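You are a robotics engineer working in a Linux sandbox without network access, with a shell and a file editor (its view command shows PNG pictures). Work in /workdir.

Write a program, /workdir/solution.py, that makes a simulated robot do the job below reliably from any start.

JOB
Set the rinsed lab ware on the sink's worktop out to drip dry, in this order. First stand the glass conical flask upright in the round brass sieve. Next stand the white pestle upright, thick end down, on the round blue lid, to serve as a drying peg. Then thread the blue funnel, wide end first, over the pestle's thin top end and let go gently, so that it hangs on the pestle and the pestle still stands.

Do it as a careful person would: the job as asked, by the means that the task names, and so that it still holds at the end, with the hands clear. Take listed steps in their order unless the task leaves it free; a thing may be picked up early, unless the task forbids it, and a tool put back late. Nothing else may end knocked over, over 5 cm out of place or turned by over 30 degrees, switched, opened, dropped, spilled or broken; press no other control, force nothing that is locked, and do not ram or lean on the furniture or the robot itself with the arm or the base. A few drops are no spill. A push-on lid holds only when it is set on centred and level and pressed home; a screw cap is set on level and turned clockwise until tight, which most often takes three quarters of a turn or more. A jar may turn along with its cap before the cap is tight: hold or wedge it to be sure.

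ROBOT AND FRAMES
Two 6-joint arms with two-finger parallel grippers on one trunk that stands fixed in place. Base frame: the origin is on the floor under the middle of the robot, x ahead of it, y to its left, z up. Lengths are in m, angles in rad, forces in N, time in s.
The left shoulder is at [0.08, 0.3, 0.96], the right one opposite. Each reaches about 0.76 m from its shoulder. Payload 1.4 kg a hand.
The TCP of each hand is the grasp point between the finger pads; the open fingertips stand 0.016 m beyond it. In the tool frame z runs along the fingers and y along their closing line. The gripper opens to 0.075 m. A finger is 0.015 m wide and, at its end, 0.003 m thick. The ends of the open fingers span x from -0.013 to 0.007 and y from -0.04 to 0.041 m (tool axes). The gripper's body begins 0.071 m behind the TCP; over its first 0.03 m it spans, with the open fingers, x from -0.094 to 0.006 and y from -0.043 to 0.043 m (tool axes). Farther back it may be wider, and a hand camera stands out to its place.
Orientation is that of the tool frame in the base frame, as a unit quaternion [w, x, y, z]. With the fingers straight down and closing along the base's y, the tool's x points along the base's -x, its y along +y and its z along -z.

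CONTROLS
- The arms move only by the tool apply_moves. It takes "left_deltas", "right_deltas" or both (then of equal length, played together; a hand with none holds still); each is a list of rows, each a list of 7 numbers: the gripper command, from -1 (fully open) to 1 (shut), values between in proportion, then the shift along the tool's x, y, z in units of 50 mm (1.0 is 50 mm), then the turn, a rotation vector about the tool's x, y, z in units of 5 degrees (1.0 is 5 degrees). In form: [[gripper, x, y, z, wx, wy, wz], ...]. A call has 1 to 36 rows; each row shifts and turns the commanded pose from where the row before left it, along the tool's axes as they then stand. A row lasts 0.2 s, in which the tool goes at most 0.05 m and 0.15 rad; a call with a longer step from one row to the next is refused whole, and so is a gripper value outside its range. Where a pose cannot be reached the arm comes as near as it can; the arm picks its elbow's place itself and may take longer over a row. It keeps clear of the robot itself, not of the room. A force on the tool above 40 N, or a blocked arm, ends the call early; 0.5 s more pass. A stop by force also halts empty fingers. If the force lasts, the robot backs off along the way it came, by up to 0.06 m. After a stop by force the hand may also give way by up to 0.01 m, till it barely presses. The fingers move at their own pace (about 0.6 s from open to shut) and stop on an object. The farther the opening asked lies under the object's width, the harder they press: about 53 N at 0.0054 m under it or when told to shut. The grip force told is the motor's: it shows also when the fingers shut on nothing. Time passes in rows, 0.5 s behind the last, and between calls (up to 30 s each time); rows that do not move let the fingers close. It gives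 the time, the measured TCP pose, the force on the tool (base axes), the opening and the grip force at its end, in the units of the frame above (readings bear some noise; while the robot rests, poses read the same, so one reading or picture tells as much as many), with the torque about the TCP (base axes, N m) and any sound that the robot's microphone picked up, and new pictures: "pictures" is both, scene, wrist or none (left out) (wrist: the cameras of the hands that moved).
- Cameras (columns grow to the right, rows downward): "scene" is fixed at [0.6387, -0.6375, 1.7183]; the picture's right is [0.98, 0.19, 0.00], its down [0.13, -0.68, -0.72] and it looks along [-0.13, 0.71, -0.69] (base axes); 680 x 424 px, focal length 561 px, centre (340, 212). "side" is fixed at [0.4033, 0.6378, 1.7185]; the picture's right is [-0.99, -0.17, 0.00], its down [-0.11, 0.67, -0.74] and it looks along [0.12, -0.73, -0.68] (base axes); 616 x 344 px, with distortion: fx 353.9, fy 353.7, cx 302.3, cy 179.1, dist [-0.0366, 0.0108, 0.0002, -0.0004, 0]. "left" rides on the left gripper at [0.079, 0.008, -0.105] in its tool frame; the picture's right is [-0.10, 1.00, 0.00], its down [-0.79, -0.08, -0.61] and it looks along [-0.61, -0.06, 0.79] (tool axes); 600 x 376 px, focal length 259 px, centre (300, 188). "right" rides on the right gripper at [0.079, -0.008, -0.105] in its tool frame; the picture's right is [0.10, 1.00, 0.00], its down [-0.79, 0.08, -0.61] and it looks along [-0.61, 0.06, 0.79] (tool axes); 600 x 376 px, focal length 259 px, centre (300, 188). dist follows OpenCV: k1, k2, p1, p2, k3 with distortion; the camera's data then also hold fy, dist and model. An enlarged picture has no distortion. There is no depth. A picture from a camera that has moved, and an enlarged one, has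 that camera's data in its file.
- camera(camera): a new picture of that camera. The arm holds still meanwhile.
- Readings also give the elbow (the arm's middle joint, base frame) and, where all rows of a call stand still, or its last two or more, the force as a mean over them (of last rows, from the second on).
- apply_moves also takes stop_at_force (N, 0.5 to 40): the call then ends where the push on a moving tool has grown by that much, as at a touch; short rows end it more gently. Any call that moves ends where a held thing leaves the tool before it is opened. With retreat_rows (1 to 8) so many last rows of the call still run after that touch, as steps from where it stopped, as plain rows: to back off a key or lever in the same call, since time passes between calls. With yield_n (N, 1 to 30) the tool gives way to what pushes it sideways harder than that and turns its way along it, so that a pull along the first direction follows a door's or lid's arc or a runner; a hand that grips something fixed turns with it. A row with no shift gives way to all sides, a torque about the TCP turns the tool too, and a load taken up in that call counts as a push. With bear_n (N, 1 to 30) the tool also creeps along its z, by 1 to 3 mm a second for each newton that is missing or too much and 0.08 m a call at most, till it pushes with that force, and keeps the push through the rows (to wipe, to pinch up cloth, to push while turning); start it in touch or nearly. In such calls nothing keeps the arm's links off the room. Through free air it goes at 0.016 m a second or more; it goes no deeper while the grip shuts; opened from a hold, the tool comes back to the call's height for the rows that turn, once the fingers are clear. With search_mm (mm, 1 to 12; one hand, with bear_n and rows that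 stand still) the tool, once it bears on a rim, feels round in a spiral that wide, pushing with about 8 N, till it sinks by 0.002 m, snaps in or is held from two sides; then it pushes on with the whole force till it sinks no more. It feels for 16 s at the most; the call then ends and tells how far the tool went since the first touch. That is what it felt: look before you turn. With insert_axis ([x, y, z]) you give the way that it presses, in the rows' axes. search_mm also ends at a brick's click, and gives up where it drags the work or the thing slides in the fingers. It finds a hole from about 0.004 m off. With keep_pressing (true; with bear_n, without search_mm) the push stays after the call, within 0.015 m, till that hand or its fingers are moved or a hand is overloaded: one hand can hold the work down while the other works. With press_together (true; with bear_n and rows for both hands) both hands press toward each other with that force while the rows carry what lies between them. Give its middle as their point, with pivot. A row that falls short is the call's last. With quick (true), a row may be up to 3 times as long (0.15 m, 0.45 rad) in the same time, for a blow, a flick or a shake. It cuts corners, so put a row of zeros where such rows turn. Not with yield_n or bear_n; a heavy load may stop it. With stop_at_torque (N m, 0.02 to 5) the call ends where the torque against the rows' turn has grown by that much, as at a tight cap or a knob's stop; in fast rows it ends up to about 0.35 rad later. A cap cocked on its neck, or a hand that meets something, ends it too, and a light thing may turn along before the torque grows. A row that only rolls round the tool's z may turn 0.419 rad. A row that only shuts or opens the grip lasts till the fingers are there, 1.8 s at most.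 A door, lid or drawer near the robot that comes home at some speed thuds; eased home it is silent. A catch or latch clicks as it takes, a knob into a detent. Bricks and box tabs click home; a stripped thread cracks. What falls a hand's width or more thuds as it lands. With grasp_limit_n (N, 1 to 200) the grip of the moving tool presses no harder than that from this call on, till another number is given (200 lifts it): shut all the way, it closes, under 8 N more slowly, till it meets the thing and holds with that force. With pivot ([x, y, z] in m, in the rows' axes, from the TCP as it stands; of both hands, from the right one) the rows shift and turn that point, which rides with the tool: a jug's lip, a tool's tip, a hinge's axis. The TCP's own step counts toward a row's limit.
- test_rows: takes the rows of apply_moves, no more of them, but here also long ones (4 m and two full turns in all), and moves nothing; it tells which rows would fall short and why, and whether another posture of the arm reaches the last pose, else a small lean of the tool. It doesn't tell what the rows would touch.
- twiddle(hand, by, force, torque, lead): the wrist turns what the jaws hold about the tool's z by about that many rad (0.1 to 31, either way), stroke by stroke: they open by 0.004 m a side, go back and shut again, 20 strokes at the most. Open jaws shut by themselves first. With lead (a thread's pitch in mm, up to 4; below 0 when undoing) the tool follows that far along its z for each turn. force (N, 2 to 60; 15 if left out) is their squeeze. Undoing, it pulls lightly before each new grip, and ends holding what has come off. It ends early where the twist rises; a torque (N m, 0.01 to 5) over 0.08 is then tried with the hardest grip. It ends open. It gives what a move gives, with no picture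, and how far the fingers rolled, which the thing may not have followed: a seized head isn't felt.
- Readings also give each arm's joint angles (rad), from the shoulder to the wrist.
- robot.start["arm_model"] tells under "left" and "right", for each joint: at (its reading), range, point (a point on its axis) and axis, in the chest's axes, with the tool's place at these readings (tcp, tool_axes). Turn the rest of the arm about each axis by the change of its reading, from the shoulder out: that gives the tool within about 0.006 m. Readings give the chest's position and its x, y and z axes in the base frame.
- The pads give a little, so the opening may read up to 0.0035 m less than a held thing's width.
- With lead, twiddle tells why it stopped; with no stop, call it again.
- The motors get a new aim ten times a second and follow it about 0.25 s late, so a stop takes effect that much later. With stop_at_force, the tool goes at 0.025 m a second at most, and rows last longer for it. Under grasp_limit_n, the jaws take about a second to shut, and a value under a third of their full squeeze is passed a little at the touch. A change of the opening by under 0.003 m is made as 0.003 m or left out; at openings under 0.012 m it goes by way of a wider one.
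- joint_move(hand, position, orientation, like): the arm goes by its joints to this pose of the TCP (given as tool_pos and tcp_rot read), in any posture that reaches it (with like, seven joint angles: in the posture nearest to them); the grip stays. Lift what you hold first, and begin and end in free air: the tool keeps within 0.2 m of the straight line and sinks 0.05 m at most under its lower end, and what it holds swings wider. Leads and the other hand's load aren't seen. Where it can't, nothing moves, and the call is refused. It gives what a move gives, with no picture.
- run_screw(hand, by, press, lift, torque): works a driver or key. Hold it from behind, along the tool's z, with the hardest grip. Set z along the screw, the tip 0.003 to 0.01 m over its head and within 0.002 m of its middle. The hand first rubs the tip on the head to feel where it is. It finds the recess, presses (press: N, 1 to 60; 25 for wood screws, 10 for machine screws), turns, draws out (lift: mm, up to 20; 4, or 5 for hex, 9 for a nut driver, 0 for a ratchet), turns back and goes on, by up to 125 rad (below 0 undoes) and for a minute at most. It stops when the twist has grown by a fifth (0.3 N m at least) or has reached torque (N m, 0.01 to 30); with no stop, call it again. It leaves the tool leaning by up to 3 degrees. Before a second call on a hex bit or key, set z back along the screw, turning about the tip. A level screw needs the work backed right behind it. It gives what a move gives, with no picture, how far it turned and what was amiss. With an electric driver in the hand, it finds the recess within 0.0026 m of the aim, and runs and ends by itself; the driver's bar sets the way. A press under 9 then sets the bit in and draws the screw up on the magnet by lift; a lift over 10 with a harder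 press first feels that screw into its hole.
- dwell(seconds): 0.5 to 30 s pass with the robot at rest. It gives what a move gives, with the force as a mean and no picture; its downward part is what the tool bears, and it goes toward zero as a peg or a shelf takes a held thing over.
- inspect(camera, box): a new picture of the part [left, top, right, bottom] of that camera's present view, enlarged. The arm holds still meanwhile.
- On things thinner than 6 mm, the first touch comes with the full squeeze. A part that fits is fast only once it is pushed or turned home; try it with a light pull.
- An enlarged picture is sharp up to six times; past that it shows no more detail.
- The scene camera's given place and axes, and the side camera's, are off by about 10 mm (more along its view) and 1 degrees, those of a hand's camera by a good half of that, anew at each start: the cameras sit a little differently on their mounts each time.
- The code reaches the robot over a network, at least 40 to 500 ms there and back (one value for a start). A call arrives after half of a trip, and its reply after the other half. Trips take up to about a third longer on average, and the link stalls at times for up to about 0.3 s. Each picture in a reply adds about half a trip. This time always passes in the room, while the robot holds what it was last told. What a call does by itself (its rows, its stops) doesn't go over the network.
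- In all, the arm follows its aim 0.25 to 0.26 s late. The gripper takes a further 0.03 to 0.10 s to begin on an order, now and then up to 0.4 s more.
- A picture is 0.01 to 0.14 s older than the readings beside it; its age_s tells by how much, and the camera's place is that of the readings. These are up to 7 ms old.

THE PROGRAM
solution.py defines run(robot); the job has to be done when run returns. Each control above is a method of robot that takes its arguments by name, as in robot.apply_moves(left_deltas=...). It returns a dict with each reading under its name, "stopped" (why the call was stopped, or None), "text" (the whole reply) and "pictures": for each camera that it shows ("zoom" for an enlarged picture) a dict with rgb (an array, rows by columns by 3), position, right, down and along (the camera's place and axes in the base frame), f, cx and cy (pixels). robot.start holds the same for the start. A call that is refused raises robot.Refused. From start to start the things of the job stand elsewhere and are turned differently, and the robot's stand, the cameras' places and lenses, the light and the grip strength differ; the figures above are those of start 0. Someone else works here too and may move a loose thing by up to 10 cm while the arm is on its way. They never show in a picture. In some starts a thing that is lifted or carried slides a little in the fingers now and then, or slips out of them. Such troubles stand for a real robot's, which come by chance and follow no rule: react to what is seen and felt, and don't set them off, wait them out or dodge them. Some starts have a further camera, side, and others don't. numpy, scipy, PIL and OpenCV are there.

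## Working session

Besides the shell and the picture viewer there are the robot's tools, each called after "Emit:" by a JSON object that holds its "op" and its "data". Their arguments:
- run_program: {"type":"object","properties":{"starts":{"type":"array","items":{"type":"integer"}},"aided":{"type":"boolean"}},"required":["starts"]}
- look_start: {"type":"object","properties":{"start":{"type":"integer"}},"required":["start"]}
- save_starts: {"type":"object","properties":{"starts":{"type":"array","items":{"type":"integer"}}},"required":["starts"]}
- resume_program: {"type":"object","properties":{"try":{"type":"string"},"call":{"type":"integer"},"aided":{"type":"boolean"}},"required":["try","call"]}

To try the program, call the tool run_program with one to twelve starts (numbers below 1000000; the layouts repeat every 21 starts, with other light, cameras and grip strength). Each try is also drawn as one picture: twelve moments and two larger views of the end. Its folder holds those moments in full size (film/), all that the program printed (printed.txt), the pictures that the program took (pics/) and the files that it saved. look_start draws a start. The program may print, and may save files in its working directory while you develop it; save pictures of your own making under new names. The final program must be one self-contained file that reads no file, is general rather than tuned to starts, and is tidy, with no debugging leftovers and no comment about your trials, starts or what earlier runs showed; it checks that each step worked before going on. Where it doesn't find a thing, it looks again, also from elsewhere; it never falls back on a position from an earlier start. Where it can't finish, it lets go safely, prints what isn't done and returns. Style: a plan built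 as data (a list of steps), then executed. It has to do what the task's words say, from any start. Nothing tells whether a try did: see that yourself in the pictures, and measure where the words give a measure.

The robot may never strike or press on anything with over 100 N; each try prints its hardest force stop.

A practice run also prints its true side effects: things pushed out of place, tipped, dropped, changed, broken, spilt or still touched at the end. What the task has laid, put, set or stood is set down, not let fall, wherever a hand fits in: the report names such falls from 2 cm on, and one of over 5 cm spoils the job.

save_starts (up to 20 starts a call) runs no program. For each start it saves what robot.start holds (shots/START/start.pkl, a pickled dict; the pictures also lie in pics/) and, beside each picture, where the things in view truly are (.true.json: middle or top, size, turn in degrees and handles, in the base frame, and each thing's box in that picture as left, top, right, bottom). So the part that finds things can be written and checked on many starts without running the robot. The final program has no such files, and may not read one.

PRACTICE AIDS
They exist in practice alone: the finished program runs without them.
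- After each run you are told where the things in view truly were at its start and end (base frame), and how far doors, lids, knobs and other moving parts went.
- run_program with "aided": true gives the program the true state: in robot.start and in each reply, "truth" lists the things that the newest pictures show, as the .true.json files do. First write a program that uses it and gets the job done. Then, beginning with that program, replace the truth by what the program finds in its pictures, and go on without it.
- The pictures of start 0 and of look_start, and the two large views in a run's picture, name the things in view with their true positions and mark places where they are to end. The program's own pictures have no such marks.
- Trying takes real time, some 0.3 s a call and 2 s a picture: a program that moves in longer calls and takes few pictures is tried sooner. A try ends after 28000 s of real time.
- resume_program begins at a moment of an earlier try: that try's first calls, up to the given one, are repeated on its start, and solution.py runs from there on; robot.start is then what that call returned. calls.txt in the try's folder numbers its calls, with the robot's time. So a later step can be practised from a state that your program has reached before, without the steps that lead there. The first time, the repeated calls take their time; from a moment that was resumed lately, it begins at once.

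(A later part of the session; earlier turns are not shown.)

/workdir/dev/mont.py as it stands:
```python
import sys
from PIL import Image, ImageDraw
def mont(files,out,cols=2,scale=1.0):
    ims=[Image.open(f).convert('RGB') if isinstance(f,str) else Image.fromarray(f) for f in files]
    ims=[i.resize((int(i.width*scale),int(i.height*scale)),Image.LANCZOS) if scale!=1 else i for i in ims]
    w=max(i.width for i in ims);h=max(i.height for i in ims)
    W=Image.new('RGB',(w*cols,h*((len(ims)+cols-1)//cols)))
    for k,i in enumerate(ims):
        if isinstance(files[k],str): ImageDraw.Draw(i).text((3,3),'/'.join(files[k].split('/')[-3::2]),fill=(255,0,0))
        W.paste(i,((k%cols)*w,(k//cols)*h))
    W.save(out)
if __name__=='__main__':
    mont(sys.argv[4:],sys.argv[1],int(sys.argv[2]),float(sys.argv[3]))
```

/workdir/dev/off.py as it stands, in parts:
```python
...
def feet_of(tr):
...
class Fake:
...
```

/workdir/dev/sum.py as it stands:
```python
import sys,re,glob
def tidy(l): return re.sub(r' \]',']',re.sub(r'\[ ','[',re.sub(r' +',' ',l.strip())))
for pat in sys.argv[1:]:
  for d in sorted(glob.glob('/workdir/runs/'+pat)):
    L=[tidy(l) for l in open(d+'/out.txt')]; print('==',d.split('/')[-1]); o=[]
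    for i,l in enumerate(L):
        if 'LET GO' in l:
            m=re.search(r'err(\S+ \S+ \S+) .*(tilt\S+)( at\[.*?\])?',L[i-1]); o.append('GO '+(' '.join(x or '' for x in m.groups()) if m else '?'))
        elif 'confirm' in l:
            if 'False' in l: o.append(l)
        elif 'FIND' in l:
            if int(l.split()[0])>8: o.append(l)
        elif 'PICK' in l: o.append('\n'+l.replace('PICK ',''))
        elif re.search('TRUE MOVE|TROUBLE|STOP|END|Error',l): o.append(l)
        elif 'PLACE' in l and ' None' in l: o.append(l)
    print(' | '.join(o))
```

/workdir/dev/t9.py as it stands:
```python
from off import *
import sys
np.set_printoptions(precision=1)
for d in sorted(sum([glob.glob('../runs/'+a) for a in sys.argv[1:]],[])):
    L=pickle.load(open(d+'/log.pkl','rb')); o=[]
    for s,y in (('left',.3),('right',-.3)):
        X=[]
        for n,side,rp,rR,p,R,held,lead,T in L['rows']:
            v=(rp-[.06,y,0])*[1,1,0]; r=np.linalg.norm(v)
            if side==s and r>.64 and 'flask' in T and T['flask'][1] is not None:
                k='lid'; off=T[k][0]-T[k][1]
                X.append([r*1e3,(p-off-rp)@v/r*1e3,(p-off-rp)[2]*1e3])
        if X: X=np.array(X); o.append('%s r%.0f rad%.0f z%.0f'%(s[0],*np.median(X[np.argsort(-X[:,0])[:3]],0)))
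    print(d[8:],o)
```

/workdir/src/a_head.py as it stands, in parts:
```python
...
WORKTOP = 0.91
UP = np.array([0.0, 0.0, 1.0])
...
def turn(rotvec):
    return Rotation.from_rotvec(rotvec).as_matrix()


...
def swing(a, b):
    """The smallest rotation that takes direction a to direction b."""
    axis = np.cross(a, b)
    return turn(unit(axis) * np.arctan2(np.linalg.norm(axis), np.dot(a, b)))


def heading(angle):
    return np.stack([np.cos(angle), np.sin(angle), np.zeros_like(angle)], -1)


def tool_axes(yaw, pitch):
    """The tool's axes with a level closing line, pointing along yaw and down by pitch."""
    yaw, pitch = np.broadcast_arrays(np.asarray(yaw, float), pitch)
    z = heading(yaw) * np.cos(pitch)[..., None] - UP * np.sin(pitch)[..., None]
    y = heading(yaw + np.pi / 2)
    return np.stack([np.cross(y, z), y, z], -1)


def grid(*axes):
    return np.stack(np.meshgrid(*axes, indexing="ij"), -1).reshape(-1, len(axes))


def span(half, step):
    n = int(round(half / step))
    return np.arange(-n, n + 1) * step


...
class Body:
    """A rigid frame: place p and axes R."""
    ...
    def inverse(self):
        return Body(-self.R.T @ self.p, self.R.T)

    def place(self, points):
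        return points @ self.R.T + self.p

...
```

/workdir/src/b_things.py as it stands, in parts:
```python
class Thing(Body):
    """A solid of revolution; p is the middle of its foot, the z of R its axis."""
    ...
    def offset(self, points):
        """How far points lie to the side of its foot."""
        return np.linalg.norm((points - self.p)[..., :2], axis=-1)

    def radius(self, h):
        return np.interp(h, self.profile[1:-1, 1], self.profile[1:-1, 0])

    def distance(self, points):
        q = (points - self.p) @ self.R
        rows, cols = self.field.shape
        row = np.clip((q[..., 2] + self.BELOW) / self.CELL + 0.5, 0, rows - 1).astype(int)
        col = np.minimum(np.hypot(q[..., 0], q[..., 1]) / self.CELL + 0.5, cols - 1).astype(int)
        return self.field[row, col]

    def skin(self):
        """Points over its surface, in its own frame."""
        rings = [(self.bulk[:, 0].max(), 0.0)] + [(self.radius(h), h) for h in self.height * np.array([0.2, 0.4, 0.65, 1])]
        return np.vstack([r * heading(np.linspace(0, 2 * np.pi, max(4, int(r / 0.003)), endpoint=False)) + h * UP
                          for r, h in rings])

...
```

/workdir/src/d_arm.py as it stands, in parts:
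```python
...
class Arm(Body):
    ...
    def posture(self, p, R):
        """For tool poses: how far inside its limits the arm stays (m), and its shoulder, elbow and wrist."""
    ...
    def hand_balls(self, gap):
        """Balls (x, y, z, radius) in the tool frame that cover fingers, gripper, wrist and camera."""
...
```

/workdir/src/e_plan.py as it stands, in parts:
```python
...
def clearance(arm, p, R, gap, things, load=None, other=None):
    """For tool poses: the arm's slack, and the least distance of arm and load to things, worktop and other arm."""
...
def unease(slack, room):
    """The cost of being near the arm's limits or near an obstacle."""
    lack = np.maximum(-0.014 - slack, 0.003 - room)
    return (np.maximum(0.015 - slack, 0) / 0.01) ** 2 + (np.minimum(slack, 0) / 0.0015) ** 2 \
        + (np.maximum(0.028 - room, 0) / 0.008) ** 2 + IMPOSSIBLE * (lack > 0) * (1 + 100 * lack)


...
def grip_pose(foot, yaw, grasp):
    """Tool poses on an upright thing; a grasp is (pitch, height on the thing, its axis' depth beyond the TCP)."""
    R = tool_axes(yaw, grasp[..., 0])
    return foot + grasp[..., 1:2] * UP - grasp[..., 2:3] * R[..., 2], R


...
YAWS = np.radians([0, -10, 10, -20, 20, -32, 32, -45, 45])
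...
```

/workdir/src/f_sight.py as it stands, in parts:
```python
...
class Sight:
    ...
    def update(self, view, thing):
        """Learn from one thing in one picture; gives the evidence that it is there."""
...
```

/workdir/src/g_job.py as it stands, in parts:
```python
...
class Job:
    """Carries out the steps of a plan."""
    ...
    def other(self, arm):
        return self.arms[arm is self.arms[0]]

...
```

Emit:
{"op": "run_program", "data": {"starts": [5,12,40,41,43,44,46,49,50,53,55,56], "aided": true}}

```text
start 5: the program ran to its end; ended at 212 s after 258 calls; force stops 0; side effects: none; picture: runs/013_start5/film.png
truly, at the start (base frame, m): conical flask middle [0.807, 0.125, 0.982], turned -48.0 degrees; test sieve middle [0.618, 0.28, 0.937], turned 2.0 degrees; porcelain pestle middle [0.792, -0.116, 0.97], turned 104.0 degrees; quicklime tub lid middle [0.628, 0.081, 0.916], turned 178.0 degrees; funnel middle [0.604, -0.086, 0.972], turned -171.0 degrees
truly, at the end (base frame, m): conical flask middle [0.587, 0.281, 0.994], turned -47.0 degrees; test sieve middle [0.618, 0.28, 0.937], turned 2.0 degrees; porcelain pestle middle [0.63, 0.08, 0.974], turned 123.0 degrees; quicklime tub lid middle [0.628, 0.081, 0.916], turned 178.0 degrees; funnel middle [0.621, 0.076, 1.026], turned -157.0 degrees
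truly, parts that move: lime remover bottle trigger turns from 0 (shut) to 20 (open) degrees: -0 at the start, -0 to -0 on the way, -0 at the end

start 12: the program ran to its end; ended at 331 s after 316 calls; force stops 0; side effects: none; picture: runs/013_start12/film.png
truly, at the start (base frame, m): conical flask middle [0.828, -0.218, 0.982], turned 117.0 degrees; test sieve middle [0.76, 0.094, 0.935], turned 89.0 degrees; porcelain pestle middle [0.599, -0.257, 0.97], turned -158.0 degrees; quicklime tub lid middle [0.541, -0.05, 0.916], turned -33.0 degrees; funnel middle [0.467, -0.197, 0.972], turned 135.0 degrees
truly, at the end (base frame, m): conical flask middle [0.747, 0.1, 0.992], turned 137.0 degrees; test sieve middle [0.76, 0.094, 0.935], turned 89.0 degrees; porcelain pestle middle [0.54, -0.049, 0.974], turned -145.0 degrees; quicklime tub lid middle [0.541, -0.05, 0.916], turned -33.0 degrees; funnel middle [0.531, -0.044, 1.026], turned 149.0 degrees
truly, parts that move: lime remover bottle trigger turns from 0 (shut) to 20 (open) degrees: -0 at the start, -0 to -0 on the way, -0 at the end
the flask has moved

start 40: the program ran to its end; ended at 153 s after 123 calls; force stops 0; side effects: none; picture: runs/013_start40/film.png
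truly, at the start (base frame, m): conical flask middle [0.784, 0.025, 0.982], turned 75.0 degrees; test sieve middle [0.57, 0.193, 0.937], turned -97.0 degrees; porcelain pestle middle [0.777, -0.129, 0.97], turned -123.0 degrees; quicklime tub lid middle [0.573, -0.03, 0.916], turned -180.0 degrees; funnel middle [0.661, -0.227, 0.972], turned -172.0 degrees
truly, at the end (base frame, m): conical flask middle [0.784, 0.025, 0.982], turned 75.0 degrees; test sieve middle [0.566, 0.197, 0.937], turned -100.0 degrees; porcelain pestle middle [0.777, -0.129, 0.97], turned -123.0 degrees; quicklime tub lid middle [0.573, -0.03, 0.916], turned -180.0 degrees; funnel middle [0.661, -0.227, 0.972], turned -172.0 degrees
truly, parts that move: lime remover bottle trigger turns from 0 (shut) to 20 (open) degrees: -0 at the start, -0 to -0 on the way, -0 at the end
the fingers did not get round the flask
the flask cannot be taken to the sieve from where it is
the fingers did not get round the flask
the flask cannot be taken to the sieve from where it is
the fingers did not get round the flask
Not done: stand the flask upright in the sieve
Not done: stand the pestle upright on the lid
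Not done: hang the funnel on the pestle

start 41: the program ran to its end; ended at 202 s after 239 calls; force stops 0; side effects: none; picture: runs/013_start41/film.png
truly, at the start (base frame, m): conical flask middle [0.805, 0.15, 0.982], turned 113.0 degrees; test sieve middle [0.749, 0.352, 0.937], turned -127.0 degrees; porcelain pestle middle [0.517, -0.054, 0.97], turned -177.0 degrees; quicklime tub lid middle [0.546, 0.256, 0.916], turned 131.0 degrees; funnel middle [0.448, 0.058, 0.972], turned -23.0 degrees; lime remover bottle middle [0.682, -0.181, 1.045], turned 135.0 degrees; lime remover bottle trigger middle [0.708, -0.207, 1.135], turned to -0.0 degrees (shut 0.0, open 20.0); cupboard door middle [0.493, 0.3, 0.515], turned to 0.0 degrees (shut 0.0, open 94.0)
truly, at the end (base frame, m): conical flask middle [0.735, 0.352, 0.994], turned 129.0 degrees; test sieve middle [0.749, 0.352, 0.937], turned -127.0 degrees; porcelain pestle middle [0.546, 0.256, 0.974], turned -166.0 degrees; quicklime tub lid middle [0.546, 0.256, 0.916], turned 131.0 degrees; funnel middle [0.556, 0.257, 1.026], turned 3.0 degrees
truly, parts that move: lime remover bottle trigger turns from 0 (shut) to 20 (open) degrees: -0 at the start, -0 to -0 on the way, -0 at the end; cupboard door turns from 0 (shut) to 94 (open) degrees: 0 at the start, 0 to 0 on the way, 0 at the end; tap lever turns from 0 (shut) to 40 (open) degrees: -0 at the start, -0 to -0 on the way, -0 at the end

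start 43: the program ran to its end; ended at 194 s after 238 calls; force stops 0; side effects: none; picture: runs/013_start43/film.png
truly, at the start (base frame, m): conical flask middle [0.773, 0.002, 0.982], turned -46.0 degrees; test sieve middle [0.628, 0.234, 0.937], turned -96.0 degrees; porcelain pestle middle [0.636, -0.119, 0.97], turned 56.0 degrees; quicklime tub lid middle [0.515, 0.021, 0.916], turned 174.0 degrees; funnel middle [0.508, -0.172, 0.972], turned -73.0 degrees
truly, at the end (base frame, m): conical flask middle [0.614, 0.237, 0.994], turned -29.0 degrees; test sieve middle [0.628, 0.234, 0.937], turned -96.0 degrees; porcelain pestle middle [0.515, 0.021, 0.974], turned 54.0 degrees; quicklime tub lid middle [0.516, 0.022, 0.916], turned 174.0 degrees; funnel middle [0.521, 0.013, 1.026], turned -55.0 degrees
truly, parts that move: lime remover bottle trigger turns from 0 (shut) to 20 (open) degrees: -0 at the start, -0 to -0 on the way, -0 at the end

start 44: the program ran to its end; ended at 181 s after 232 calls; force stops 0; side effects: none; picture: runs/013_start44/film.png
truly, at the start (base frame, m): conical flask middle [0.742, 0.029, 0.982], turned -90.0 degrees; test sieve middle [0.697, 0.371, 0.935], turned 61.0 degrees; porcelain pestle middle [0.474, 0.012, 0.97], turned -159.0 degrees; quicklime tub lid middle [0.544, 0.219, 0.916], turned 135.0 degrees; funnel middle [0.4, 0.132, 0.972], turned 144.0 degrees; lime remover bottle middle [0.686, -0.177, 1.045], turned 135.0 degrees; lime remover bottle trigger middle [0.712, -0.203, 1.135], turned to -0.0 degrees (shut 0.0, open 20.0); cupboard door middle [0.493, 0.3, 0.515], turned to 0.0 degrees (shut 0.0, open 94.0)
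truly, at the end (base frame, m): conical flask middle [0.682, 0.369, 0.992], turned -52.0 degrees; test sieve middle [0.697, 0.371, 0.935], turned 61.0 degrees; porcelain pestle middle [0.547, 0.219, 0.974], turned -154.0 degrees; quicklime tub lid middle [0.546, 0.219, 0.916], turned 135.0 degrees; funnel middle [0.538, 0.222, 1.025], turned 161.0 degrees
truly, parts that move: lime remover bottle trigger turns from 0 (shut) to 20 (open) degrees: -0 at the start, -0 to -0 on the way, -0 at the end; cupboard door turns from 0 (shut) to 94 (open) degrees: 0 at the start, 0 to 0 on the way, 0 at the end

start 46: the program ran to its end; ended at 363 s after 321 calls; force stops 0; side effects: none; picture: runs/013_start46/film.png
truly, at the start (base frame, m): conical flask middle [0.752, -0.21, 0.982], turned 36.0 degrees; test sieve middle [0.734, 0.115, 0.935], turned 135.0 degrees; porcelain pestle middle [0.673, -0.175, 0.97], turned -132.0 degrees; quicklime tub lid middle [0.607, -0.013, 0.916], turned 135.0 degrees; funnel middle [0.526, -0.2, 0.972], turned -163.0 degrees; lime remover bottle middle [0.748, -0.409, 1.045], turned 135.0 degrees
truly, at the end (base frame, m): conical flask middle [0.722, 0.117, 0.992], turned 44.0 degrees; test sieve middle [0.734, 0.115, 0.935], turned 135.0 degrees; porcelain pestle middle [0.608, -0.012, 0.974], turned -143.0 degrees; quicklime tub lid middle [0.608, -0.013, 0.916], turned 135.0 degrees; funnel middle [0.599, -0.018, 1.025], turned -147.0 degrees
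truly, parts that move: lime remover bottle trigger turns from 0 (shut) to 20 (open) degrees: -0 at the start, -0 to -0 on the way, -0 at the end

start 49: the program ran to its end; ended at 273 s after 244 calls; force stops 0; side effects: none; picture: runs/013_start49/film.png
truly, at the start (base frame, m): conical flask middle [0.618, 0.399, 0.982], turned 11.0 degrees; test sieve middle [0.449, 0.567, 0.935], turned -75.0 degrees; porcelain pestle middle [0.602, 0.224, 0.97], turned -93.0 degrees; quicklime tub lid middle [0.377, 0.323, 0.916], turned 160.0 degrees; funnel middle [0.395, 0.154, 0.972], turned 12.0 degrees
truly, at the end (base frame, m): conical flask middle [0.451, 0.569, 0.992], turned 43.0 degrees; test sieve middle [0.449, 0.567, 0.935], turned -75.0 degrees; porcelain pestle middle [0.38, 0.323, 0.974], turned -80.0 degrees; quicklime tub lid middle [0.38, 0.322, 0.916], turned 160.0 degrees; funnel middle [0.387, 0.33, 1.026], turned 44.0 degrees
truly, parts that move: lime remover bottle trigger turns from 0 (shut) to 20 (open) degrees: -0 at the start, -0 to -0 on the way, -0 at the end

start 50: the program ran to its end; ended at 228 s after 255 calls; force stops 0; side effects: none; picture: runs/013_start50/film.png
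truly, at the start (base frame, m): conical flask middle [0.656, 0.071, 0.982], turned -82.0 degrees; test sieve middle [0.512, 0.25, 0.935], turned -180.0 degrees; porcelain pestle middle [0.662, -0.141, 0.97], turned -52.0 degrees; quicklime tub lid middle [0.512, 0.07, 0.916], turned -180.0 degrees; funnel middle [0.518, -0.147, 0.972], turned 88.0 degrees
truly, at the end (base frame, m): conical flask middle [0.512, 0.249, 0.992], turned -75.0 degrees; test sieve middle [0.512, 0.25, 0.935], turned -180.0 degrees; porcelain pestle middle [0.514, 0.07, 0.974], turned -47.0 degrees; quicklime tub lid middle [0.513, 0.07, 0.916], turned -180.0 degrees; funnel middle [0.51, 0.08, 1.025], turned 109.0 degrees
truly, parts that move: lime remover bottle trigger turns from 0 (shut) to 20 (open) degrees: -0 at the start, -0 to -0 on the way, -0 at the end
the flask has moved

start 53: the program ran to its end; ended at 269 s after 255 calls; force stops 0; side effects: none; picture: runs/013_start53/film.png
truly, at the start (base frame, m): conical flask middle [0.706, -0.014, 0.982], turned 3.0 degrees; test sieve middle [0.545, 0.2, 0.935], turned -180.0 degrees; porcelain pestle middle [0.75, -0.097, 0.97], turned -176.0 degrees; quicklime tub lid middle [0.526, -0.024, 0.916], turned 95.0 degrees; funnel middle [0.635, -0.193, 0.972], turned -98.0 degrees
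truly, at the end (base frame, m): conical flask middle [0.533, 0.189, 0.992], turned 25.0 degrees; test sieve middle [0.545, 0.2, 0.935], turned -180.0 degrees; porcelain pestle middle [0.526, -0.022, 0.974], turned -142.0 degrees; quicklime tub lid middle [0.526, -0.024, 0.916], turned 96.0 degrees; funnel middle [0.528, -0.032, 1.025], turned -79.0 degrees
truly, parts that move: lime remover bottle trigger turns from 0 (shut) to 20 (open) degrees: -0 at the start, -0 to -0 on the way, -0 at the end

start 55: the program ran to its end; ended at 220 s after 233 calls; force stops 0; side effects: none; picture: runs/013_start55/film.png
truly, at the start (base frame, m): conical flask middle [0.775, 0.184, 0.982], turned -162.0 degrees; test sieve middle [0.716, 0.486, 0.935], turned 135.0 degrees; porcelain pestle middle [0.618, 0.106, 0.97], turned -143.0 degrees; quicklime tub lid middle [0.602, 0.319, 0.916], turned -143.0 degrees; funnel middle [0.44, 0.248, 0.972], turned -125.0 degrees
truly, at the end (base frame, m): conical flask middle [0.703, 0.483, 0.992], turned -137.0 degrees; test sieve middle [0.716, 0.486, 0.935], turned 135.0 degrees; porcelain pestle middle [0.604, 0.318, 0.974], turned -121.0 degrees; quicklime tub lid middle [0.603, 0.32, 0.916], turned -143.0 degrees; funnel middle [0.599, 0.309, 1.026], turned -117.0 degrees
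truly, parts that move: lime remover bottle trigger turns from 0 (shut) to 20 (open) degrees: -0 at the start, -0 to -0 on the way, -0 at the end

start 56: the program ran to its end; ended at 217 s after 239 calls; force stops 0; side effects: none; picture: runs/013_start56/film.png
truly, at the start (base frame, m): conical flask middle [0.61, 0.085, 0.982], turned 22.0 degrees; test sieve middle [0.702, 0.377, 0.935], turned 12.0 degrees; porcelain pestle middle [0.542, -0.017, 0.97], turned 153.0 degrees; quicklime tub lid middle [0.521, 0.234, 0.916], turned 34.0 degrees; funnel middle [0.41, 0.099, 0.972], turned 135.0 degrees; lime remover bottle middle [0.672, -0.191, 1.045], turned 135.0 degrees; lime remover bottle trigger middle [0.698, -0.217, 1.135], turned to -0.0 degrees (shut 0.0, open 20.0); cupboard door middle [0.493, 0.3, 0.515], turned to 0.0 degrees (shut 0.0, open 94.0)
truly, at the end (base frame, m): conical flask middle [0.704, 0.378, 0.992], turned 51.0 degrees; test sieve middle [0.702, 0.377, 0.935], turned 12.0 degrees; porcelain pestle middle [0.524, 0.234, 0.974], turned 159.0 degrees; quicklime tub lid middle [0.523, 0.234, 0.916], turned 33.0 degrees; funnel middle [0.514, 0.237, 1.025], turned 157.0 degrees
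truly, parts that move: lime remover bottle trigger turns from 0 (shut) to 20 (open) degrees: -0 at the start, -0 to -0 on the way, -0 at the end; cupboard door turns from 0 (shut) to 94 (open) degrees: 0 at the start, 0 to 0 on the way, 0 at the end
```

```bash
cd /workdir; sed -i 's/    print(.\ | .\.join(o))/    print(" | ".join(o).replace("the flask cannot be taken to the sieve from where it is","DEADEND").replace("\\n"," ") if "-v" in sys.argv else " | ".join(x.strip() for x in o if not x.startswith("GO") and "FIND" not in x and not re.search("^.\\d+ (pestle|funnel) ",x,re.S)).replace("the flask cannot be taken to the sieve from where it is","DEADEND"))/' dev/sum.py; python dev/sum.py '013*' | cut -c1-620; python dev/sum.py -v '013*' | grep -o 'GO [^|]*' | awk '{printf "%s;", $0} END {print ""}' | sed 's/GO //g; s/tilt//g; s/  */ /g'; cd dev; python t9.py '013*'
```

```text
== 013_start12
30 flask right r0.776 pitch0 [122. 14.] yaw10 | 37 TRUE MOVE flask [-50. 14. 0.] tilt 0 to [778. -204. 982.] hands [709, 192] | 47 TROUBLE the flask has moved | 47 flask right r0.733 pitch8 [122. -2.] yaw-10 | 116 flask left r0.730 pitch4 [122. 3.3] yaw-10 | 316 END sim 328 real 887 cpu 66 pics 203
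== 013_start40
30 flask left r0.779 pitch-12 [132. 14.] yaw10 | 56 TROUBLE the fingers did not get round the flask | 59 TRUE MOVE sieve [-3. 3. 0.] tilt 1 to [567. 196. 937.] hands [275, 522] | 59 TROUBLE DEADEND | 67 flask left r0.780 pitch-12 [132. 14.] yaw10 | 85 TROUBLE the fingers did not get round the flask | 88 TROUBLE DEADEND | 96 flask left r0.780 pitch-12 [132. 14.] yaw10 | 114 TROUBLE the fingers did not get round the flask | 123 END sim 151 real 336 cpu 41 pics 80
== 013_start41
30 flask left r0.766 pitch0 [122. 8.7] yaw0 | 239 END sim 201 real 545 cpu 35 pics 151
== 013_start43
30 flask left r0.773 pitch-8 [132. 8.7] yaw0 | 238 END sim 193 real 526 cpu 35 pics 147
== 013_start44
30 flask left r0.734 pitch4 [122. 3.3] yaw-10 | 232 END sim 180 real 522 cpu 35 pics 147
== 013_start46
30 flask right r0.696 pitch14 [132. -2.] yaw0 | 101 flask left r0.757 pitch0 [122. 8.7] yaw0 | 321 END sim 360 real 877 cpu 50 pics 188
== 013_start49
28 flask left r0.566 pitch20 [122. -2.] yaw0 | 244 END sim 270 real 650 cpu 35 pics 152
== 013_start5
30 flask left r0.770 pitch-8 [132. 14.] yaw10 | 258 END sim 211 real 608 cpu 36 pics 159
== 013_start50
30 flask left r0.641 pitch26 [122. -2.] yaw0 | 38 TRUE MOVE flask [-21. 48. 0.] tilt 0 to [635. 119. 982.] hands [214, 498] | 48 TROUBLE the flask has moved | 48 flask left r0.610 pitch26 [122. -2.] yaw0 | 255 END sim 226 real 646 cpu 39 pics 164
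== 013_start53
30 flask right r0.709 pitch14 [122. -2.] yaw0 | 255 END sim 267 real 653 cpu 35 pics 153
== 013_start55
30 flask left r0.734 pitch8 [122. 3.3] yaw0 | 233 END sim 218 real 587 cpu 34 pics 147
== 013_start56
30 flask left r0.588 pitch20 [122. -2.] yaw0 | 239 END sim 215 real 584 cpu 36 pics 152
[1.5 -0.7 -1.] 0.8/1 ;[0.5 -0.8 -0.7] 0.1/1 at[-13.7 6.1 -0.2] ;[-0.5 -0.5 -1.7] 0.4/1 at[-0.2 1.9 -0.7] ;[0.1 -0.3 0.1] 0.2/0 at[-0.3 -0.3 2.1] ;? ;? ;? ;[1.4 -0.8 -1.1] 0.6/1 at[-13. 0. -0.6] ;[-0.1 -0.7 -2.6] 0.2/1 at[-0.2 0.2 -1.6] ;[0.9 -0.4 1.2] 0.6/1 at[1.6 -1. 3.2] ;[0.1 -0.4 -0.8] 0.2/1 at[-13.9 3.1 -0.3] ;[-0.1 -0.2 -1.7] 0.2/1 at[-0. -0. -0.7] ;[-0.3 -0.1 -0.] 0.2/0 at[0.1 0.2 2.] ;[0.8 -0.8 -0.8] 0.1/0 at[-14.1 -1.9 -0.3] ;[0.6 -0.4 -1.5] 0.7/1 at[1.2 0.3 -0.4] ;[2.2 -0.9 1.5] 0.8/1 at[3.6 -1.4 3.5] ;[1. -1.1 -1.1] 0.3/1 ;[0. 0.9 0.3] 1.0/1 at[-11.8 3.5 0.8] ;[0.2 -0.6 -1.9] 0.2/1 at[-0.5 1.4 -0.9] ;[1.3 -0.1 1.] 1.1/1 at[3.7 0.9 3.] ;[0.7 -0.1 -0.] 0.5/1 at[2.2 1.9 0.5] ;[0. -0.9 -2.8] 0.7/1 at[-0.2 -0. -1.8] ;[0.5 -0.7 0.5] 0.5/0 at[1.7 -0.6 2.5] ;[1.5 -0.7 -1.5] 0.3/1 at[-29.4 1.4 -1.] ;[-0.7 -0.4 -1.] 0.9/1 at[1.9 0.2 -0.] ;[-0.6 0.1 0.6] 0.2/0 at[-1.5 0.2 3.6] ;[-0.2 2.2 -1.3] 0.3/2 at[-0.5 0.5 -0.8] ;[0.6 -0.1 -2.8] 0.7/1 at[1.1 0.4 -1.8] ;[0.7 -1.1 0.1] 0.3/1 at[1.3 -0.4 2.1] ;[-0. -0.3 -1.4] 0.2/0 at[-11.9 -11.5 -0.9] ;[-0.6 -0.6 -2.7] 0.2/0 at[-0.5 1.5 -1.7] ;[2.5 0.8 2.] 0.9/1 at[3.5 1.1 4.] ;[0.5 -0.2 -0.5] 0.7/0 at[-12.7 -2.7 0.] ;[0. 1.1 -1.8] 0.5/0 at[0.6 -1. -0.8] ;[0.5 -1.3 0.4] 0.1/0 at[0.1 -1.3 2.4] ;[0.3 -0.7 0.4] 0.6/1 at[2.1 1.3 0.9] ;[0.5 0.1 -1.5] 0.6/1 at[1.1 -0.1 -0.5] ;[-0.3 -0.3 0.] 0.5/0 at[1.4 -0.1 2.] ;
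013_start12 ['l r717 rad1 z-18', 'r r725 rad1 z-5']
013_start40 ['l r770 rad-19 z11']
013_start41 ['l r753 rad2 z-0']
013_start43 ['l r762 rad2 z-5']
013_start44 ['l r737 rad-8 z5']
013_start46 ['l r750 rad-4 z-0', 'r r700 rad-1 z-9']
013_start49 []
013_start5 ['l r758 rad2 z-9', 'r r756 rad-9 z5']
013_start50 []
013_start53 ['r r711 rad4 z-12']
013_start55 ['l r727 rad2 z-9']
013_start56 ['l r654 rad-2 z-1']/workdir/dev/sum.py:16: SyntaxWarning: invalid escape sequence '\d'
  print(" | ".join(o).replace("the flask cannot be taken to the sieve from where it is","DEADEND").replace("\n"," ") if "-v" in sys.argv else " | ".join(x.strip() for x in o if not x.startswith("GO") and "FIND" not in x and not re.search("^.\d+ (pestle|funnel) ",x,re.S)).replace("the flask cannot be taken to the sieve from where it is","DEADEND"))
/workdir/dev/sum.py:16: SyntaxWarning: invalid escape sequence '\d'
  print(" | ".join(o).replace("the flask cannot be taken to the sieve from where it is","DEADEND").replace("\n"," ") if "-v" in sys.argv else " | ".join(x.strip() for x in o if not x.startswith("GO") and "FIND" not in x and not re.search("^.\d+ (pestle|funnel) ",x,re.S)).replace("the flask cannot be taken to the sieve from where it is","DEADEND"))
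```

```bash
cd /workdir/dev; sed -i 's/re.search("^.\\d+ (pestle/re.search(r"^.\\d+ (pestle/' sum.py; cat > t10.py <<'E'
from off import *
rng=np.random.default_rng(0); allr=[]
W=dict(sieve=.1,lid=.0675,funnel=.067,pestle=.018)
def layout(s):
    T={}
    for f in glob.glob(f'../shots/{s}/pics/*.true.json'):
        d=json.load(open(f)); T.update(feet_of(d if isinstance(d,list) else d['things']))
    return T
def moves(T,n,rng):
    P=T['flask']+heading(rng.uniform(0,7,n))*rng.uniform(.05,.1,(n,1))
    ok=np.all([np.linalg.norm((P-T[k])[:,:2],axis=1)>w+.042+.01 for k,w in W.items()],0)
    return P[ok]
def rr(P): return np.minimum(np.hypot(P[...,0]-.06,P[...,1]-.3),np.hypot(P[...,0]-.06,P[...,1]+.3))
if __name__=='__main__':
  for s in range(21):
    T=layout(s); r=rr(moves(T,3000,rng)); allr.append(r[:1000]); f=T['funnel']
    print(s,'%.2f'%(r>.785).mean(),'fu L%.0f R%.0f'%(1e3*np.hypot(f[0]-.06,f[1]-.3),1e3*np.hypot(f[0]-.06,f[1]+.3)),end=' | ')
  r=np.concatenate(allr); print(); print([(x,round((r>x).mean(),3)) for x in(.785,.8,.815,.83,.845,.86)])
E
python t10.py; python - <<'E'
from mont import mont
import cv2
ims=[cv2.imread(f'/workdir/shots/{s}/pics/000_scene.png') for s in (19,5,12,20)]
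import numpy as np
ims=[cv2.resize(i,(680,424)) for i in ims]
cv2.imwrite('/tmp/a.png',np.vstack([np.hstack(ims[:2]),np.hstack(ims[2:])]))
E
```

```text
0 0.19 fu L718 R629 | 1 0.41 fu L642 R466 | 2 0.24 fu L389 R550 | 3 0.39 fu L718 R508 | 4 0.07 fu L688 R487 | 5 0.56 fu L674 R594 | 6 0.24 fu L560 R409 | 7 0.00 fu L357 R557 | 8 0.00 fu L647 R479 | 9 0.39 fu L548 R458 | 10 0.65 fu L533 R561 | 11 0.06 fu L752 R588 | 12 0.51 fu L652 R425 | 13 0.21 fu L388 R677 | 14 0.00 fu L413 R530 | 15 0.00 fu L452 R543 | 16 0.00 fu L724 R434 | 17 0.23 fu L597 R402 | 18 0.06 fu L652 R488 | 19 0.46 fu L806 R615 | 20 0.52 fu L447 R524 | 
[(0.785, np.float64(0.245)), (0.8, np.float64(0.176)), (0.815, np.float64(0.118)), (0.83, np.float64(0.064)), (0.845, np.float64(0.026)), (0.86, np.float64(0.006))]
```

View /tmp/a.png

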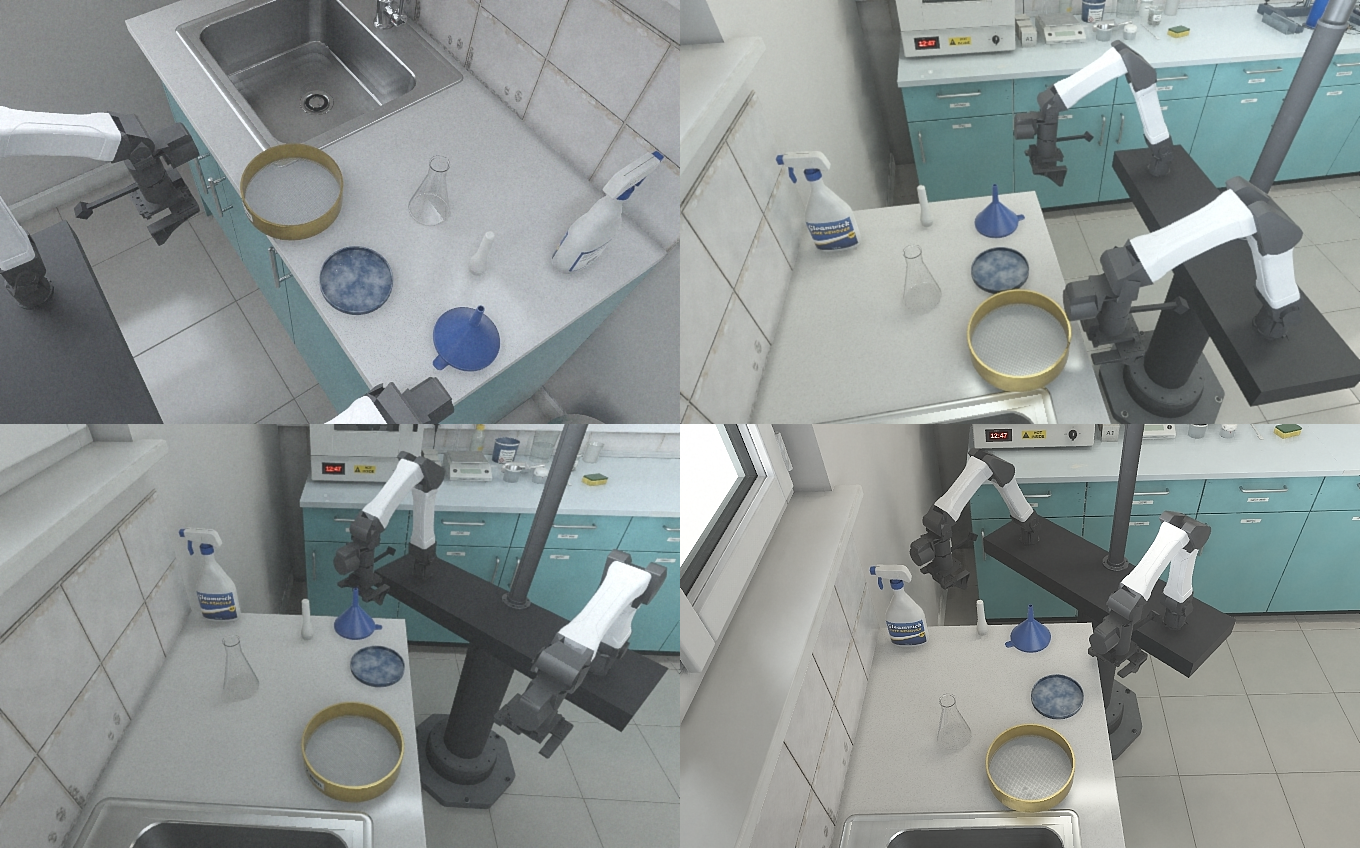

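```bash
cd /workdir/dev; cat > h1.py <<'E'
from off import *
J=Job(Fake(pickle.load(open('../shots/0/start.pkl','rb')))); a=J.arms[0]; a.p=a.read.p.copy()
fu,fl=Thing('funnel'),Thing('flask')
def rel(g,h=.112,d=-.002):
    ax=-np.array([np.cos(g),0,np.sin(g)]); return Body(np.array([0,0,d])-h*ax,swing(UP,ax))
ph=np.linspace(0,2*np.pi,72,endpoint=False)
for g in (26,35,45,55,65):
  for p,H in ((-4,.122),(-10,.135),(-10,.16),(-18,.148),(-18,.17)):
    R=tool_axes(0.,np.radians(p)); X=rel(np.radians(g)).place(.0575*heading(ph))@R.T
    C=np.vstack([rel(np.radians(g)).place(fu.radius(h)*heading(ph)+h*UP)@R.T for h in np.linspace(.012,.125,12)])
    hb=a.hand_balls(.014); o=[]
    for be in (25,40,55,65):
        b=np.radians(be); d=np.array([-np.sin(b),np.cos(b),0]); rho=fl.radius(H+X[:,2]); i=(X@d+rho).argmax(); F=X[i]+rho[i]*d; F[2]=-H
        fl.p=F; room=(fl.distance(hb[:,:3]@R.T)-hb[:,3]).min(); cone=(np.hypot(*(C-F)[:,:2].T)-fl.radius(H+C[:,2])+(H+C[:,2]>.145)).min()
        r=np.arange(.7,.79,.0005); P=a.base+r[:,None]*[1,0,0]+(WORKTOP+H)*UP; rm=r[a.posture(P,np.array([R]*len(r)))[0]>0].max()
        rr=np.hypot(rm+F[0],F[1]); o.append('r%.0f b%.0f h%.0f hand%.0f cone%.0f'%(rr*1e3,be-np.degrees(F[1]/rr),1e3*(H+X[i,2]),room*1e3,cone*1e3))
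    print('g%d p%d H%.0f low%.0f'%(g,p,H*1e3,1e3*(H+X[:,2].min())),' | '.join(o))
E
python h1.py
```

```text
g26 p-4 H122 low-4 r784 b19 h10 hand53 cone5 | r766 b34 h6 hand37 cone3 | r751 b50 h3 hand17 cone2 | r742 b61 h-0 hand1 cone1
g26 p-10 H135 low10 r800 b19 h27 hand52 cone4 | r784 b35 h22 hand39 cone3 | r767 b51 h16 hand19 cone1 | r758 b62 h13 hand4 cone0
g26 p-10 H160 low35 r797 b20 h52 hand47 cone4 | r783 b35 h47 hand37 cone3 | r767 b51 h41 hand20 cone1 | r759 b62 h38 hand9 cone0
g26 p-18 H148 low27 r821 b19 h50 hand55 cone4 | r803 b35 h41 hand39 cone1 | r787 b51 h34 hand19 cone-0 | r779 b62 h31 hand6 cone-1
g26 p-18 H170 low49 r819 b20 h72 hand56 cone4 | r803 b35 h63 hand43 cone1 | r788 b51 h56 hand29 cone-0 | r781 b62 h53 hand21 cone-1
g35 p-4 H122 low-1 r801 b19 h17 hand54 cone4 | r785 b35 h12 hand42 cone2 | r767 b51 h5 hand21 cone1 | r761 b62 h3 hand9 cone-0
g35 p-10 H135 low15 r821 b19 h38 hand58 cone4 | r802 b35 h29 hand42 cone1 | r789 b51 h24 hand26 cone-0 | r780 b62 h20 hand12 cone-1
g35 p-10 H160 low40 r818 b20 h63 hand55 cone4 | r801 b35 h54 hand39 cone1 | r789 b51 h49 hand26 cone-0 | r781 b62 h45 hand15 cone-1
g35 p-18 H148 low34 r836 b20 h61 hand61 cone3 | r823 b35 h54 hand47 cone1 | r808 b51 h45 hand29 cone-2 | r801 b62 h40 hand13 cone-3
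g35 p-18 H170 low56 r835 b20 h83 hand64 cone3 | r823 b35 h76 hand52 cone1 | r809 b51 h67 hand36 cone-2 | r802 b62 h62 hand28 cone-3
g45 p-4 H122 low5 r823 b19 h30 hand62 cone3 | r804 b35 h20 hand44 cone1 | r791 b51 h15 hand28 cone-1 | r782 b62 h11 hand14 cone-2
g45 p-10 H135 low23 r838 b20 h51 hand64 cone3 | r824 b35 h43 hand50 cone0 | r809 b51 h34 hand32 cone-2 | r801 b62 h30 hand16 cone-3
g45 p-10 H160 low48 r835 b20 h76 hand63 cone3 | r823 b35 h68 hand51 cone1 | r809 b51 h59 hand31 cone-2 | r802 b62 h55 hand21 cone-3
g45 p-18 H148 low45 r851 b20 h75 hand69 cone3 | r840 b35 h67 hand57 cone-1 | r830 b51 h60 hand43 cone-3 | r823 b62 h55 hand29 cone-5
g45 p-18 H170 low67 r850 b20 h97 hand72 cone2 | r840 b36 h89 hand62 cone-1 | r831 b51 h82 hand49 cone-3 | r824 b62 h77 hand41 cone-5
g55 p-4 H122 low15 r839 b19 h43 hand68 cone3 | r825 b35 h36 hand54 cone-0 | r813 b51 h29 hand38 cone-3 | r803 b62 h21 hand20 cone-4
g55 p-10 H135 low35 r852 b20 h65 hand72 cone2 | r843 b35 h61 hand62 cone-0 | r830 b51 h50 hand44 cone-4 | r823 b62 h45 hand32 cone-6
g55 p-10 H160 low60 r849 b20 h90 hand71 cone3 | r842 b36 h86 hand63 cone0 | r830 b51 h75 hand47 cone-3 | r823 b62 h70 hand35 cone-6
g55 p-18 H148 low60 r865 b20 h96 hand79 cone3 | r857 b36 h87 hand69 cone-1 | r849 b51 h79 hand57 cone-4 | r842 b62 h73 hand47 cone-7
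g55 p-18 H170 low82 r866 b20 h127 hand86 cone1 | r861 b35 h122 hand80 cone-2 | r850 b51 h101 hand64 cone-7 | r844 b62 h95 hand56 cone-11
g65 p-4 H122 low28 r854 b20 h63 hand78 cone3 | r843 b35 h55 hand66 cone-1 | r833 b51 h47 hand52 cone-4 | r826 b61 h41 hand40 cone-6
g65 p-10 H135 low50 r866 b20 h87 hand80 cone3 | r859 b35 h82 hand74 cone-0 | r849 b51 h70 hand60 cone-5 | r842 b62 h63 hand48 cone-8
g65 p-10 H160 low75 r867 b20 h126 hand85 cone3 | r862 b35 h121 hand81 cone-0 | r848 b51 h95 hand63 cone-6 | r843 b62 h88 hand53 cone-10
g65 p-18 H148 low77 r876 b20 h129 hand87 cone2 | r872 b35 h129 hand83 cone-0 | r869 b51 h124 hand79 cone-4 | r860 b62 h97 hand65 cone-10
g65 p-18 H170 low99 r872 b20 h151 hand92 cone6 | r868 b35 h151 hand88 cone3 | r864 b51 h146 hand82 cone-1 | r862 b61 h146 hand80 cone-4
```

```bash
cd /workdir/dev; cat >> ../src/e_plan.py <<'E'


def stroke(arm, hook, held, thing, things):
    """The cost and tool poses of drawing a thing nearer with the rim of a hook, which has the pose held in the hand.

    The hand tips up, so that the rim stands out beyond the fingers. It comes down beside the thing, and pushes it
    sideways and ever more towards the arm as the rim gets behind it.
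    """
    side, first, pitch, yaw, extra, goal = grid((-1, 1), (0.5, 0.65, 0.85), (-0.1, -0.21, -0.32), YAWS[:3],
                                                (0, 0.015, 0.04), (0.735, 0.76)).T[..., None]
    bearing, far = arm.bearing(thing.p), thing.offset(arm.base)
    behind = np.minimum(first + 0.15 * np.arange(6), 1.0)
    push = heading(bearing + side * (np.pi / 2 + behind))
    drift = np.cumsum(heading(bearing + side * (np.pi / 2 + behind - 0.12)), 1)
    drift -= drift[:, :1]
    feet = thing.p + drift * ((goal - far) / (drift[:, -1:] @ heading(bearing)))[..., None]
    R, high = tool_axes(bearing + yaw, pitch), 0.116 - 0.105 * pitch + extra
    rim = held.place(hook.width * heading(span(np.pi, 0.15)) + 0.006 * UP) @ np.swapaxes(R, -1, -2)
    touch = rim + thing.radius(high[..., None] + rim[..., 2])[..., None] * push[:, :, None]
    touch = np.take_along_axis(touch, (touch @ push[..., None]).argmax(2)[..., None], 2)[:, :, 0]
    p = feet - touch * [1, 1, 0] + high[..., None] * UP
    off = -side[..., None] * heading(bearing + np.pi / 2) * np.array([[0.03], [0.018]]) + [0.08 * UP, 0 * UP]
    p = np.concatenate([p[:, :1] + off, p, p[:, -1:] + off[:, ::-1]], 1)
    R = np.repeat(R, p.shape[1], 1)
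    slack, room = clearance(arm, p, R, 0.015, things, held.place(hook.skin()))
    room = np.min([room.min(1)] + [(other.offset(feet) - other.width - thing.width).min(1) for other in things], 0)
    tipping = np.maximum((high + touch[..., 2]).max(1) - 0.05, 0) / 0.012
    cost = unease(slack[:, 1:-1].min(1), room) + tipping ** 2 \
        + (((0.85 - first) / 0.15) ** 2 + 4 * yaw ** 2 + 200 * (goal - 0.735))[:, 0]
    return cost.min(), [Body(*pose) for pose in zip(p[cost.argmin()], R[cost.argmin()])]


def held_pose(grasp):
    """The pose in the tool frame of a thing in this grasp."""
    return Body(*grip_pose(np.zeros(3), 0.0, grasp)).inverse()
E
cat > h2.py <<'E'
from t10 import *
rng=np.random.default_rng(1); n=0; t0=time.time()
for s in (0,1,2,3,5,6,9,10,12,13,17,19,20):
    T=layout(s); J=Job(Fake(pickle.load(open(f'../shots/{s}/start.pkl','rb'))))
    for k,t in J.things.items(): t.p=T[k]; J.homes[t]=t.p.copy(); J.sight.known.append(t)
    P=moves(T,400,rng); P=P[rr(P)>.785][:3]
    if s==19: P[0]=T['flask']
    fl,fu=J.things['flask'],J.things['funnel']; oth=[t for t in J.things.values() if t not in(fl,fu)]
    for p in P:
        fl.p=p; o=[]
        for a in J.arms:
            r=fl.offset(a.base)
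            if r<.88: o.append('%s%.0f fu%.0f '%(a.name[0],r*1e3,fu.offset(a.base)*1e3)+' '.join('%.0f'%min(999,stroke(a,fu,held_pose(np.array([np.radians(g),.112,-.002])),fl,oth)[0]) for g in(26,35,45,55,65)))
        print(s,' | '.join(o))
print(time.time()-t0)
E
python h2.py
```

```text
0 l799 fu718 7 3 7 10 9 | r851 fu629 999 999 50 17 11
0 l789 fu718 3 1 0 3 8 | r794 fu629 4 1 0 0 2
0 l793 fu718 4 2 4 5 7 | r828 fu629 999 30 6 4 3
1 l838 fu642 999 999 16 12 15 | r843 fu466 999 999 27 21 12
1 l857 fu642 999 999 121 31 25 | r854 fu466 999 999 90 45 27
1 l824 fu642 999 14 5 11 21 | r856 fu466 999 999 110 45 27
2 l790 fu389 3 1 0 0 2 | r792 fu550 4 1 0 0 2
2 l821 fu389 999 10 4 3 2 | r829 fu550 999 40 7 5 4
2 l791 fu389 3 1 0 0 2 | r800 fu550 8 2 1 0 2
3 l814 fu718 50 9 16 26 80 | r861 fu508 999 999 999 44 42
3 l806 fu718 13 12 19 73 99
3 l794 fu718 10 10 13 17 48
5 l856 fu674 999 999 108 33 29
5 l834 fu674 999 81 14 13 29
5 l826 fu674 999 26 31 26 45
6 l872 fu560 999 999 999 999 152 | r818 fu409 93 6 4 3 3
6 l812 fu560 63 27 26 21 23 | r785 fu409 7 5 5 5 6
6 l840 fu560 999 999 49 73 72 | r804 fu409 15 6 4 4 4
9 r802 fu458 11 4 3 2 5
9 r793 fu458 11 8 5 4 5
9 r825 fu458 999 27 15 10 5
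10 l826 fu534 999 50 31 26 48
10 l858 fu534 999 999 147 88 102
10 l822 fu534 999 36 30 32 99
12 r836 fu425 999 999 48 22 14
12 r841 fu425 999 999 52 38 16
12 r814 fu425 94 22 8 4 4
13 l787 fu388 4 2 3 2 4 | r858 fu677 999 999 129 29 21
13 l785 fu388 3 2 2 1 3 | r865 fu677 999 999 999 53 33
13 l795 fu388 4 1 0 2 4
17 r814 fu402 999 52 15 8 5
17 r786 fu402 13 4 2 5 7
17 r813 fu402 999 71 19 8 8
19 l774 fu806 1 5 9 12 16 | r794 fu615 4 3 3 2 4
19 l812 fu806 31 10 15 17 50 | r860 fu615 999 999 999 45 30
19 l824 fu806 999 14 16 71 83
20 l832 fu447 999 104 40 27 23
20 l845 fu447 999 999 54 67 66
20 l833 fu447 999 106 44 46 46
9.290370464324951
```

```bash
cd /workdir/dev; cat > h3.py <<'E'
from off import *
J=Job(Fake(pickle.load(open('../shots/0/start.pkl','rb')))); a=J.arms[0]
fu,fl=Thing('funnel'),Thing('flask')
ph=np.linspace(0,2*np.pi,60,endpoint=False); hb=a.hand_balls(.014)
for g in (8,20,30,40,50):
  rel=held_pose(np.array([np.radians(g),.114,-.002])); rim0=rel.place(.0575*heading(ph)+.006*UP); sk=rel.place(fu.skin())
  C0=np.vstack([rel.place(fu.radius(h)*heading(ph[::2])+h*UP) for h in np.linspace(.015,.125,10)])
  res=[]
  for p,ro,ya in grid(np.arange(10,-51,-5),np.arange(-90,91,15),np.arange(-50,51,10)):
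    R=tool_axes(np.radians(ya),np.radians(p))@turn(np.radians(ro)*UP); X=rim0@R.T; B=hb[:,:3]@R.T
    H0=max(-(B[:,2]-hb[:,3]).min()+.01,-(sk@R.T)[:,2].min()+.003)
    for H in (H0,):
        b=np.radians(40); d=np.array([-np.sin(b),np.cos(b),0]); rho=fl.radius(H+X[:,2]); i=(X@d+rho).argmax(); F=X[i]+rho[i]*d; F[2]=-H
        C=C0@R.T; cone=(np.hypot(*(C-F)[:,:2].T)-fl.radius(H+C[:,2])+(H+C[:,2]>.145)).min()
        fl.p=F; room=(fl.distance(B)-hb[:,3]).min()
        if cone<-.002 or room<.01: continue
        # flask straight ahead of the base
        r=np.arange(.7,.92,.001); P=a.base+r[:,None]*[1,0,0]+WORKTOP*UP-F; ok=a.posture(P,np.array([R]*len(r)))[0]>0
        if ok.any(): res.append((r[ok].max()*1e3,p,ro,ya,H*1e3,(H+X[i,2])*1e3))
  res=np.array(res); np.set_printoptions(precision=0)
  for hm in (50,65,85):
    k=res[res[:,5]<hm]; z=k[k[:,2]==0]; print('g',g,'h<',hm,k[k[:,0].argmax()],'no roll',z[z[:,0].argmax()] if len(z) else '')
E
python h3.py
```

```text
g 8 h< 50 [791. -30. -45.  30. 144.  43.] no roll [777. -30.   0. -10. 160.  48.]
g 8 h< 65 [791. -30. -45.  30. 144.  43.] no roll [781. -40.   0. -10. 168.  63.]
g 8 h< 85 [791. -30. -45.  30. 144.  43.] no roll [781. -40.   0. -10. 168.  63.]
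g 20 h< 50 [819. -25. -45.  20. 138.  44.] no roll [795. -25.   0. -10. 155.  47.]
g 20 h< 65 [819. -25. -45.  20. 138.  44.] no roll [800. -30.   0. -10. 160.  57.]
g 20 h< 85 [819. -25. -45.  20. 138.  44.] no roll [806. -35.   0. -10. 165.  70.]
g 30 h< 50 [840. -10. -75.  40.  95.  50.] no roll [807. -20.   0. -10. 148.  46.]
g 30 h< 65 [841. -20. -60.  30. 115.  54.] no roll [818. -25.   0. -10. 155.  61.]
g 30 h< 85 [853. -10. -90.  40.  81.  75.] no roll [824. -35.   0. -10. 165.  83.]
g 40 h< 50 [849.   0. -75.  30. 101.  45.] no roll [820. -15.   0. -10. 141.  47.]
g 40 h< 65 [849.   0. -75.  30. 101.  45.] no roll [829. -20.   0. -10. 148.  60.]
g 40 h< 85 [858. -20. -75.  30. 104.  84.] no roll [835. -25.   0. -10. 155.  74.]
g 50 h< 50 [858. -10. -60.  20. 100.  46.] no roll [826. -10.   0. -10. 133.  45.]
g 50 h< 65 [871. -10. -75.  20.  83.  56.] no roll [837. -15.   0. -10. 141.  60.]
g 50 h< 85 [878. -10. -90.  20.  81.  83.] no roll [848. -20.   0. -10. 148.  79.]
```

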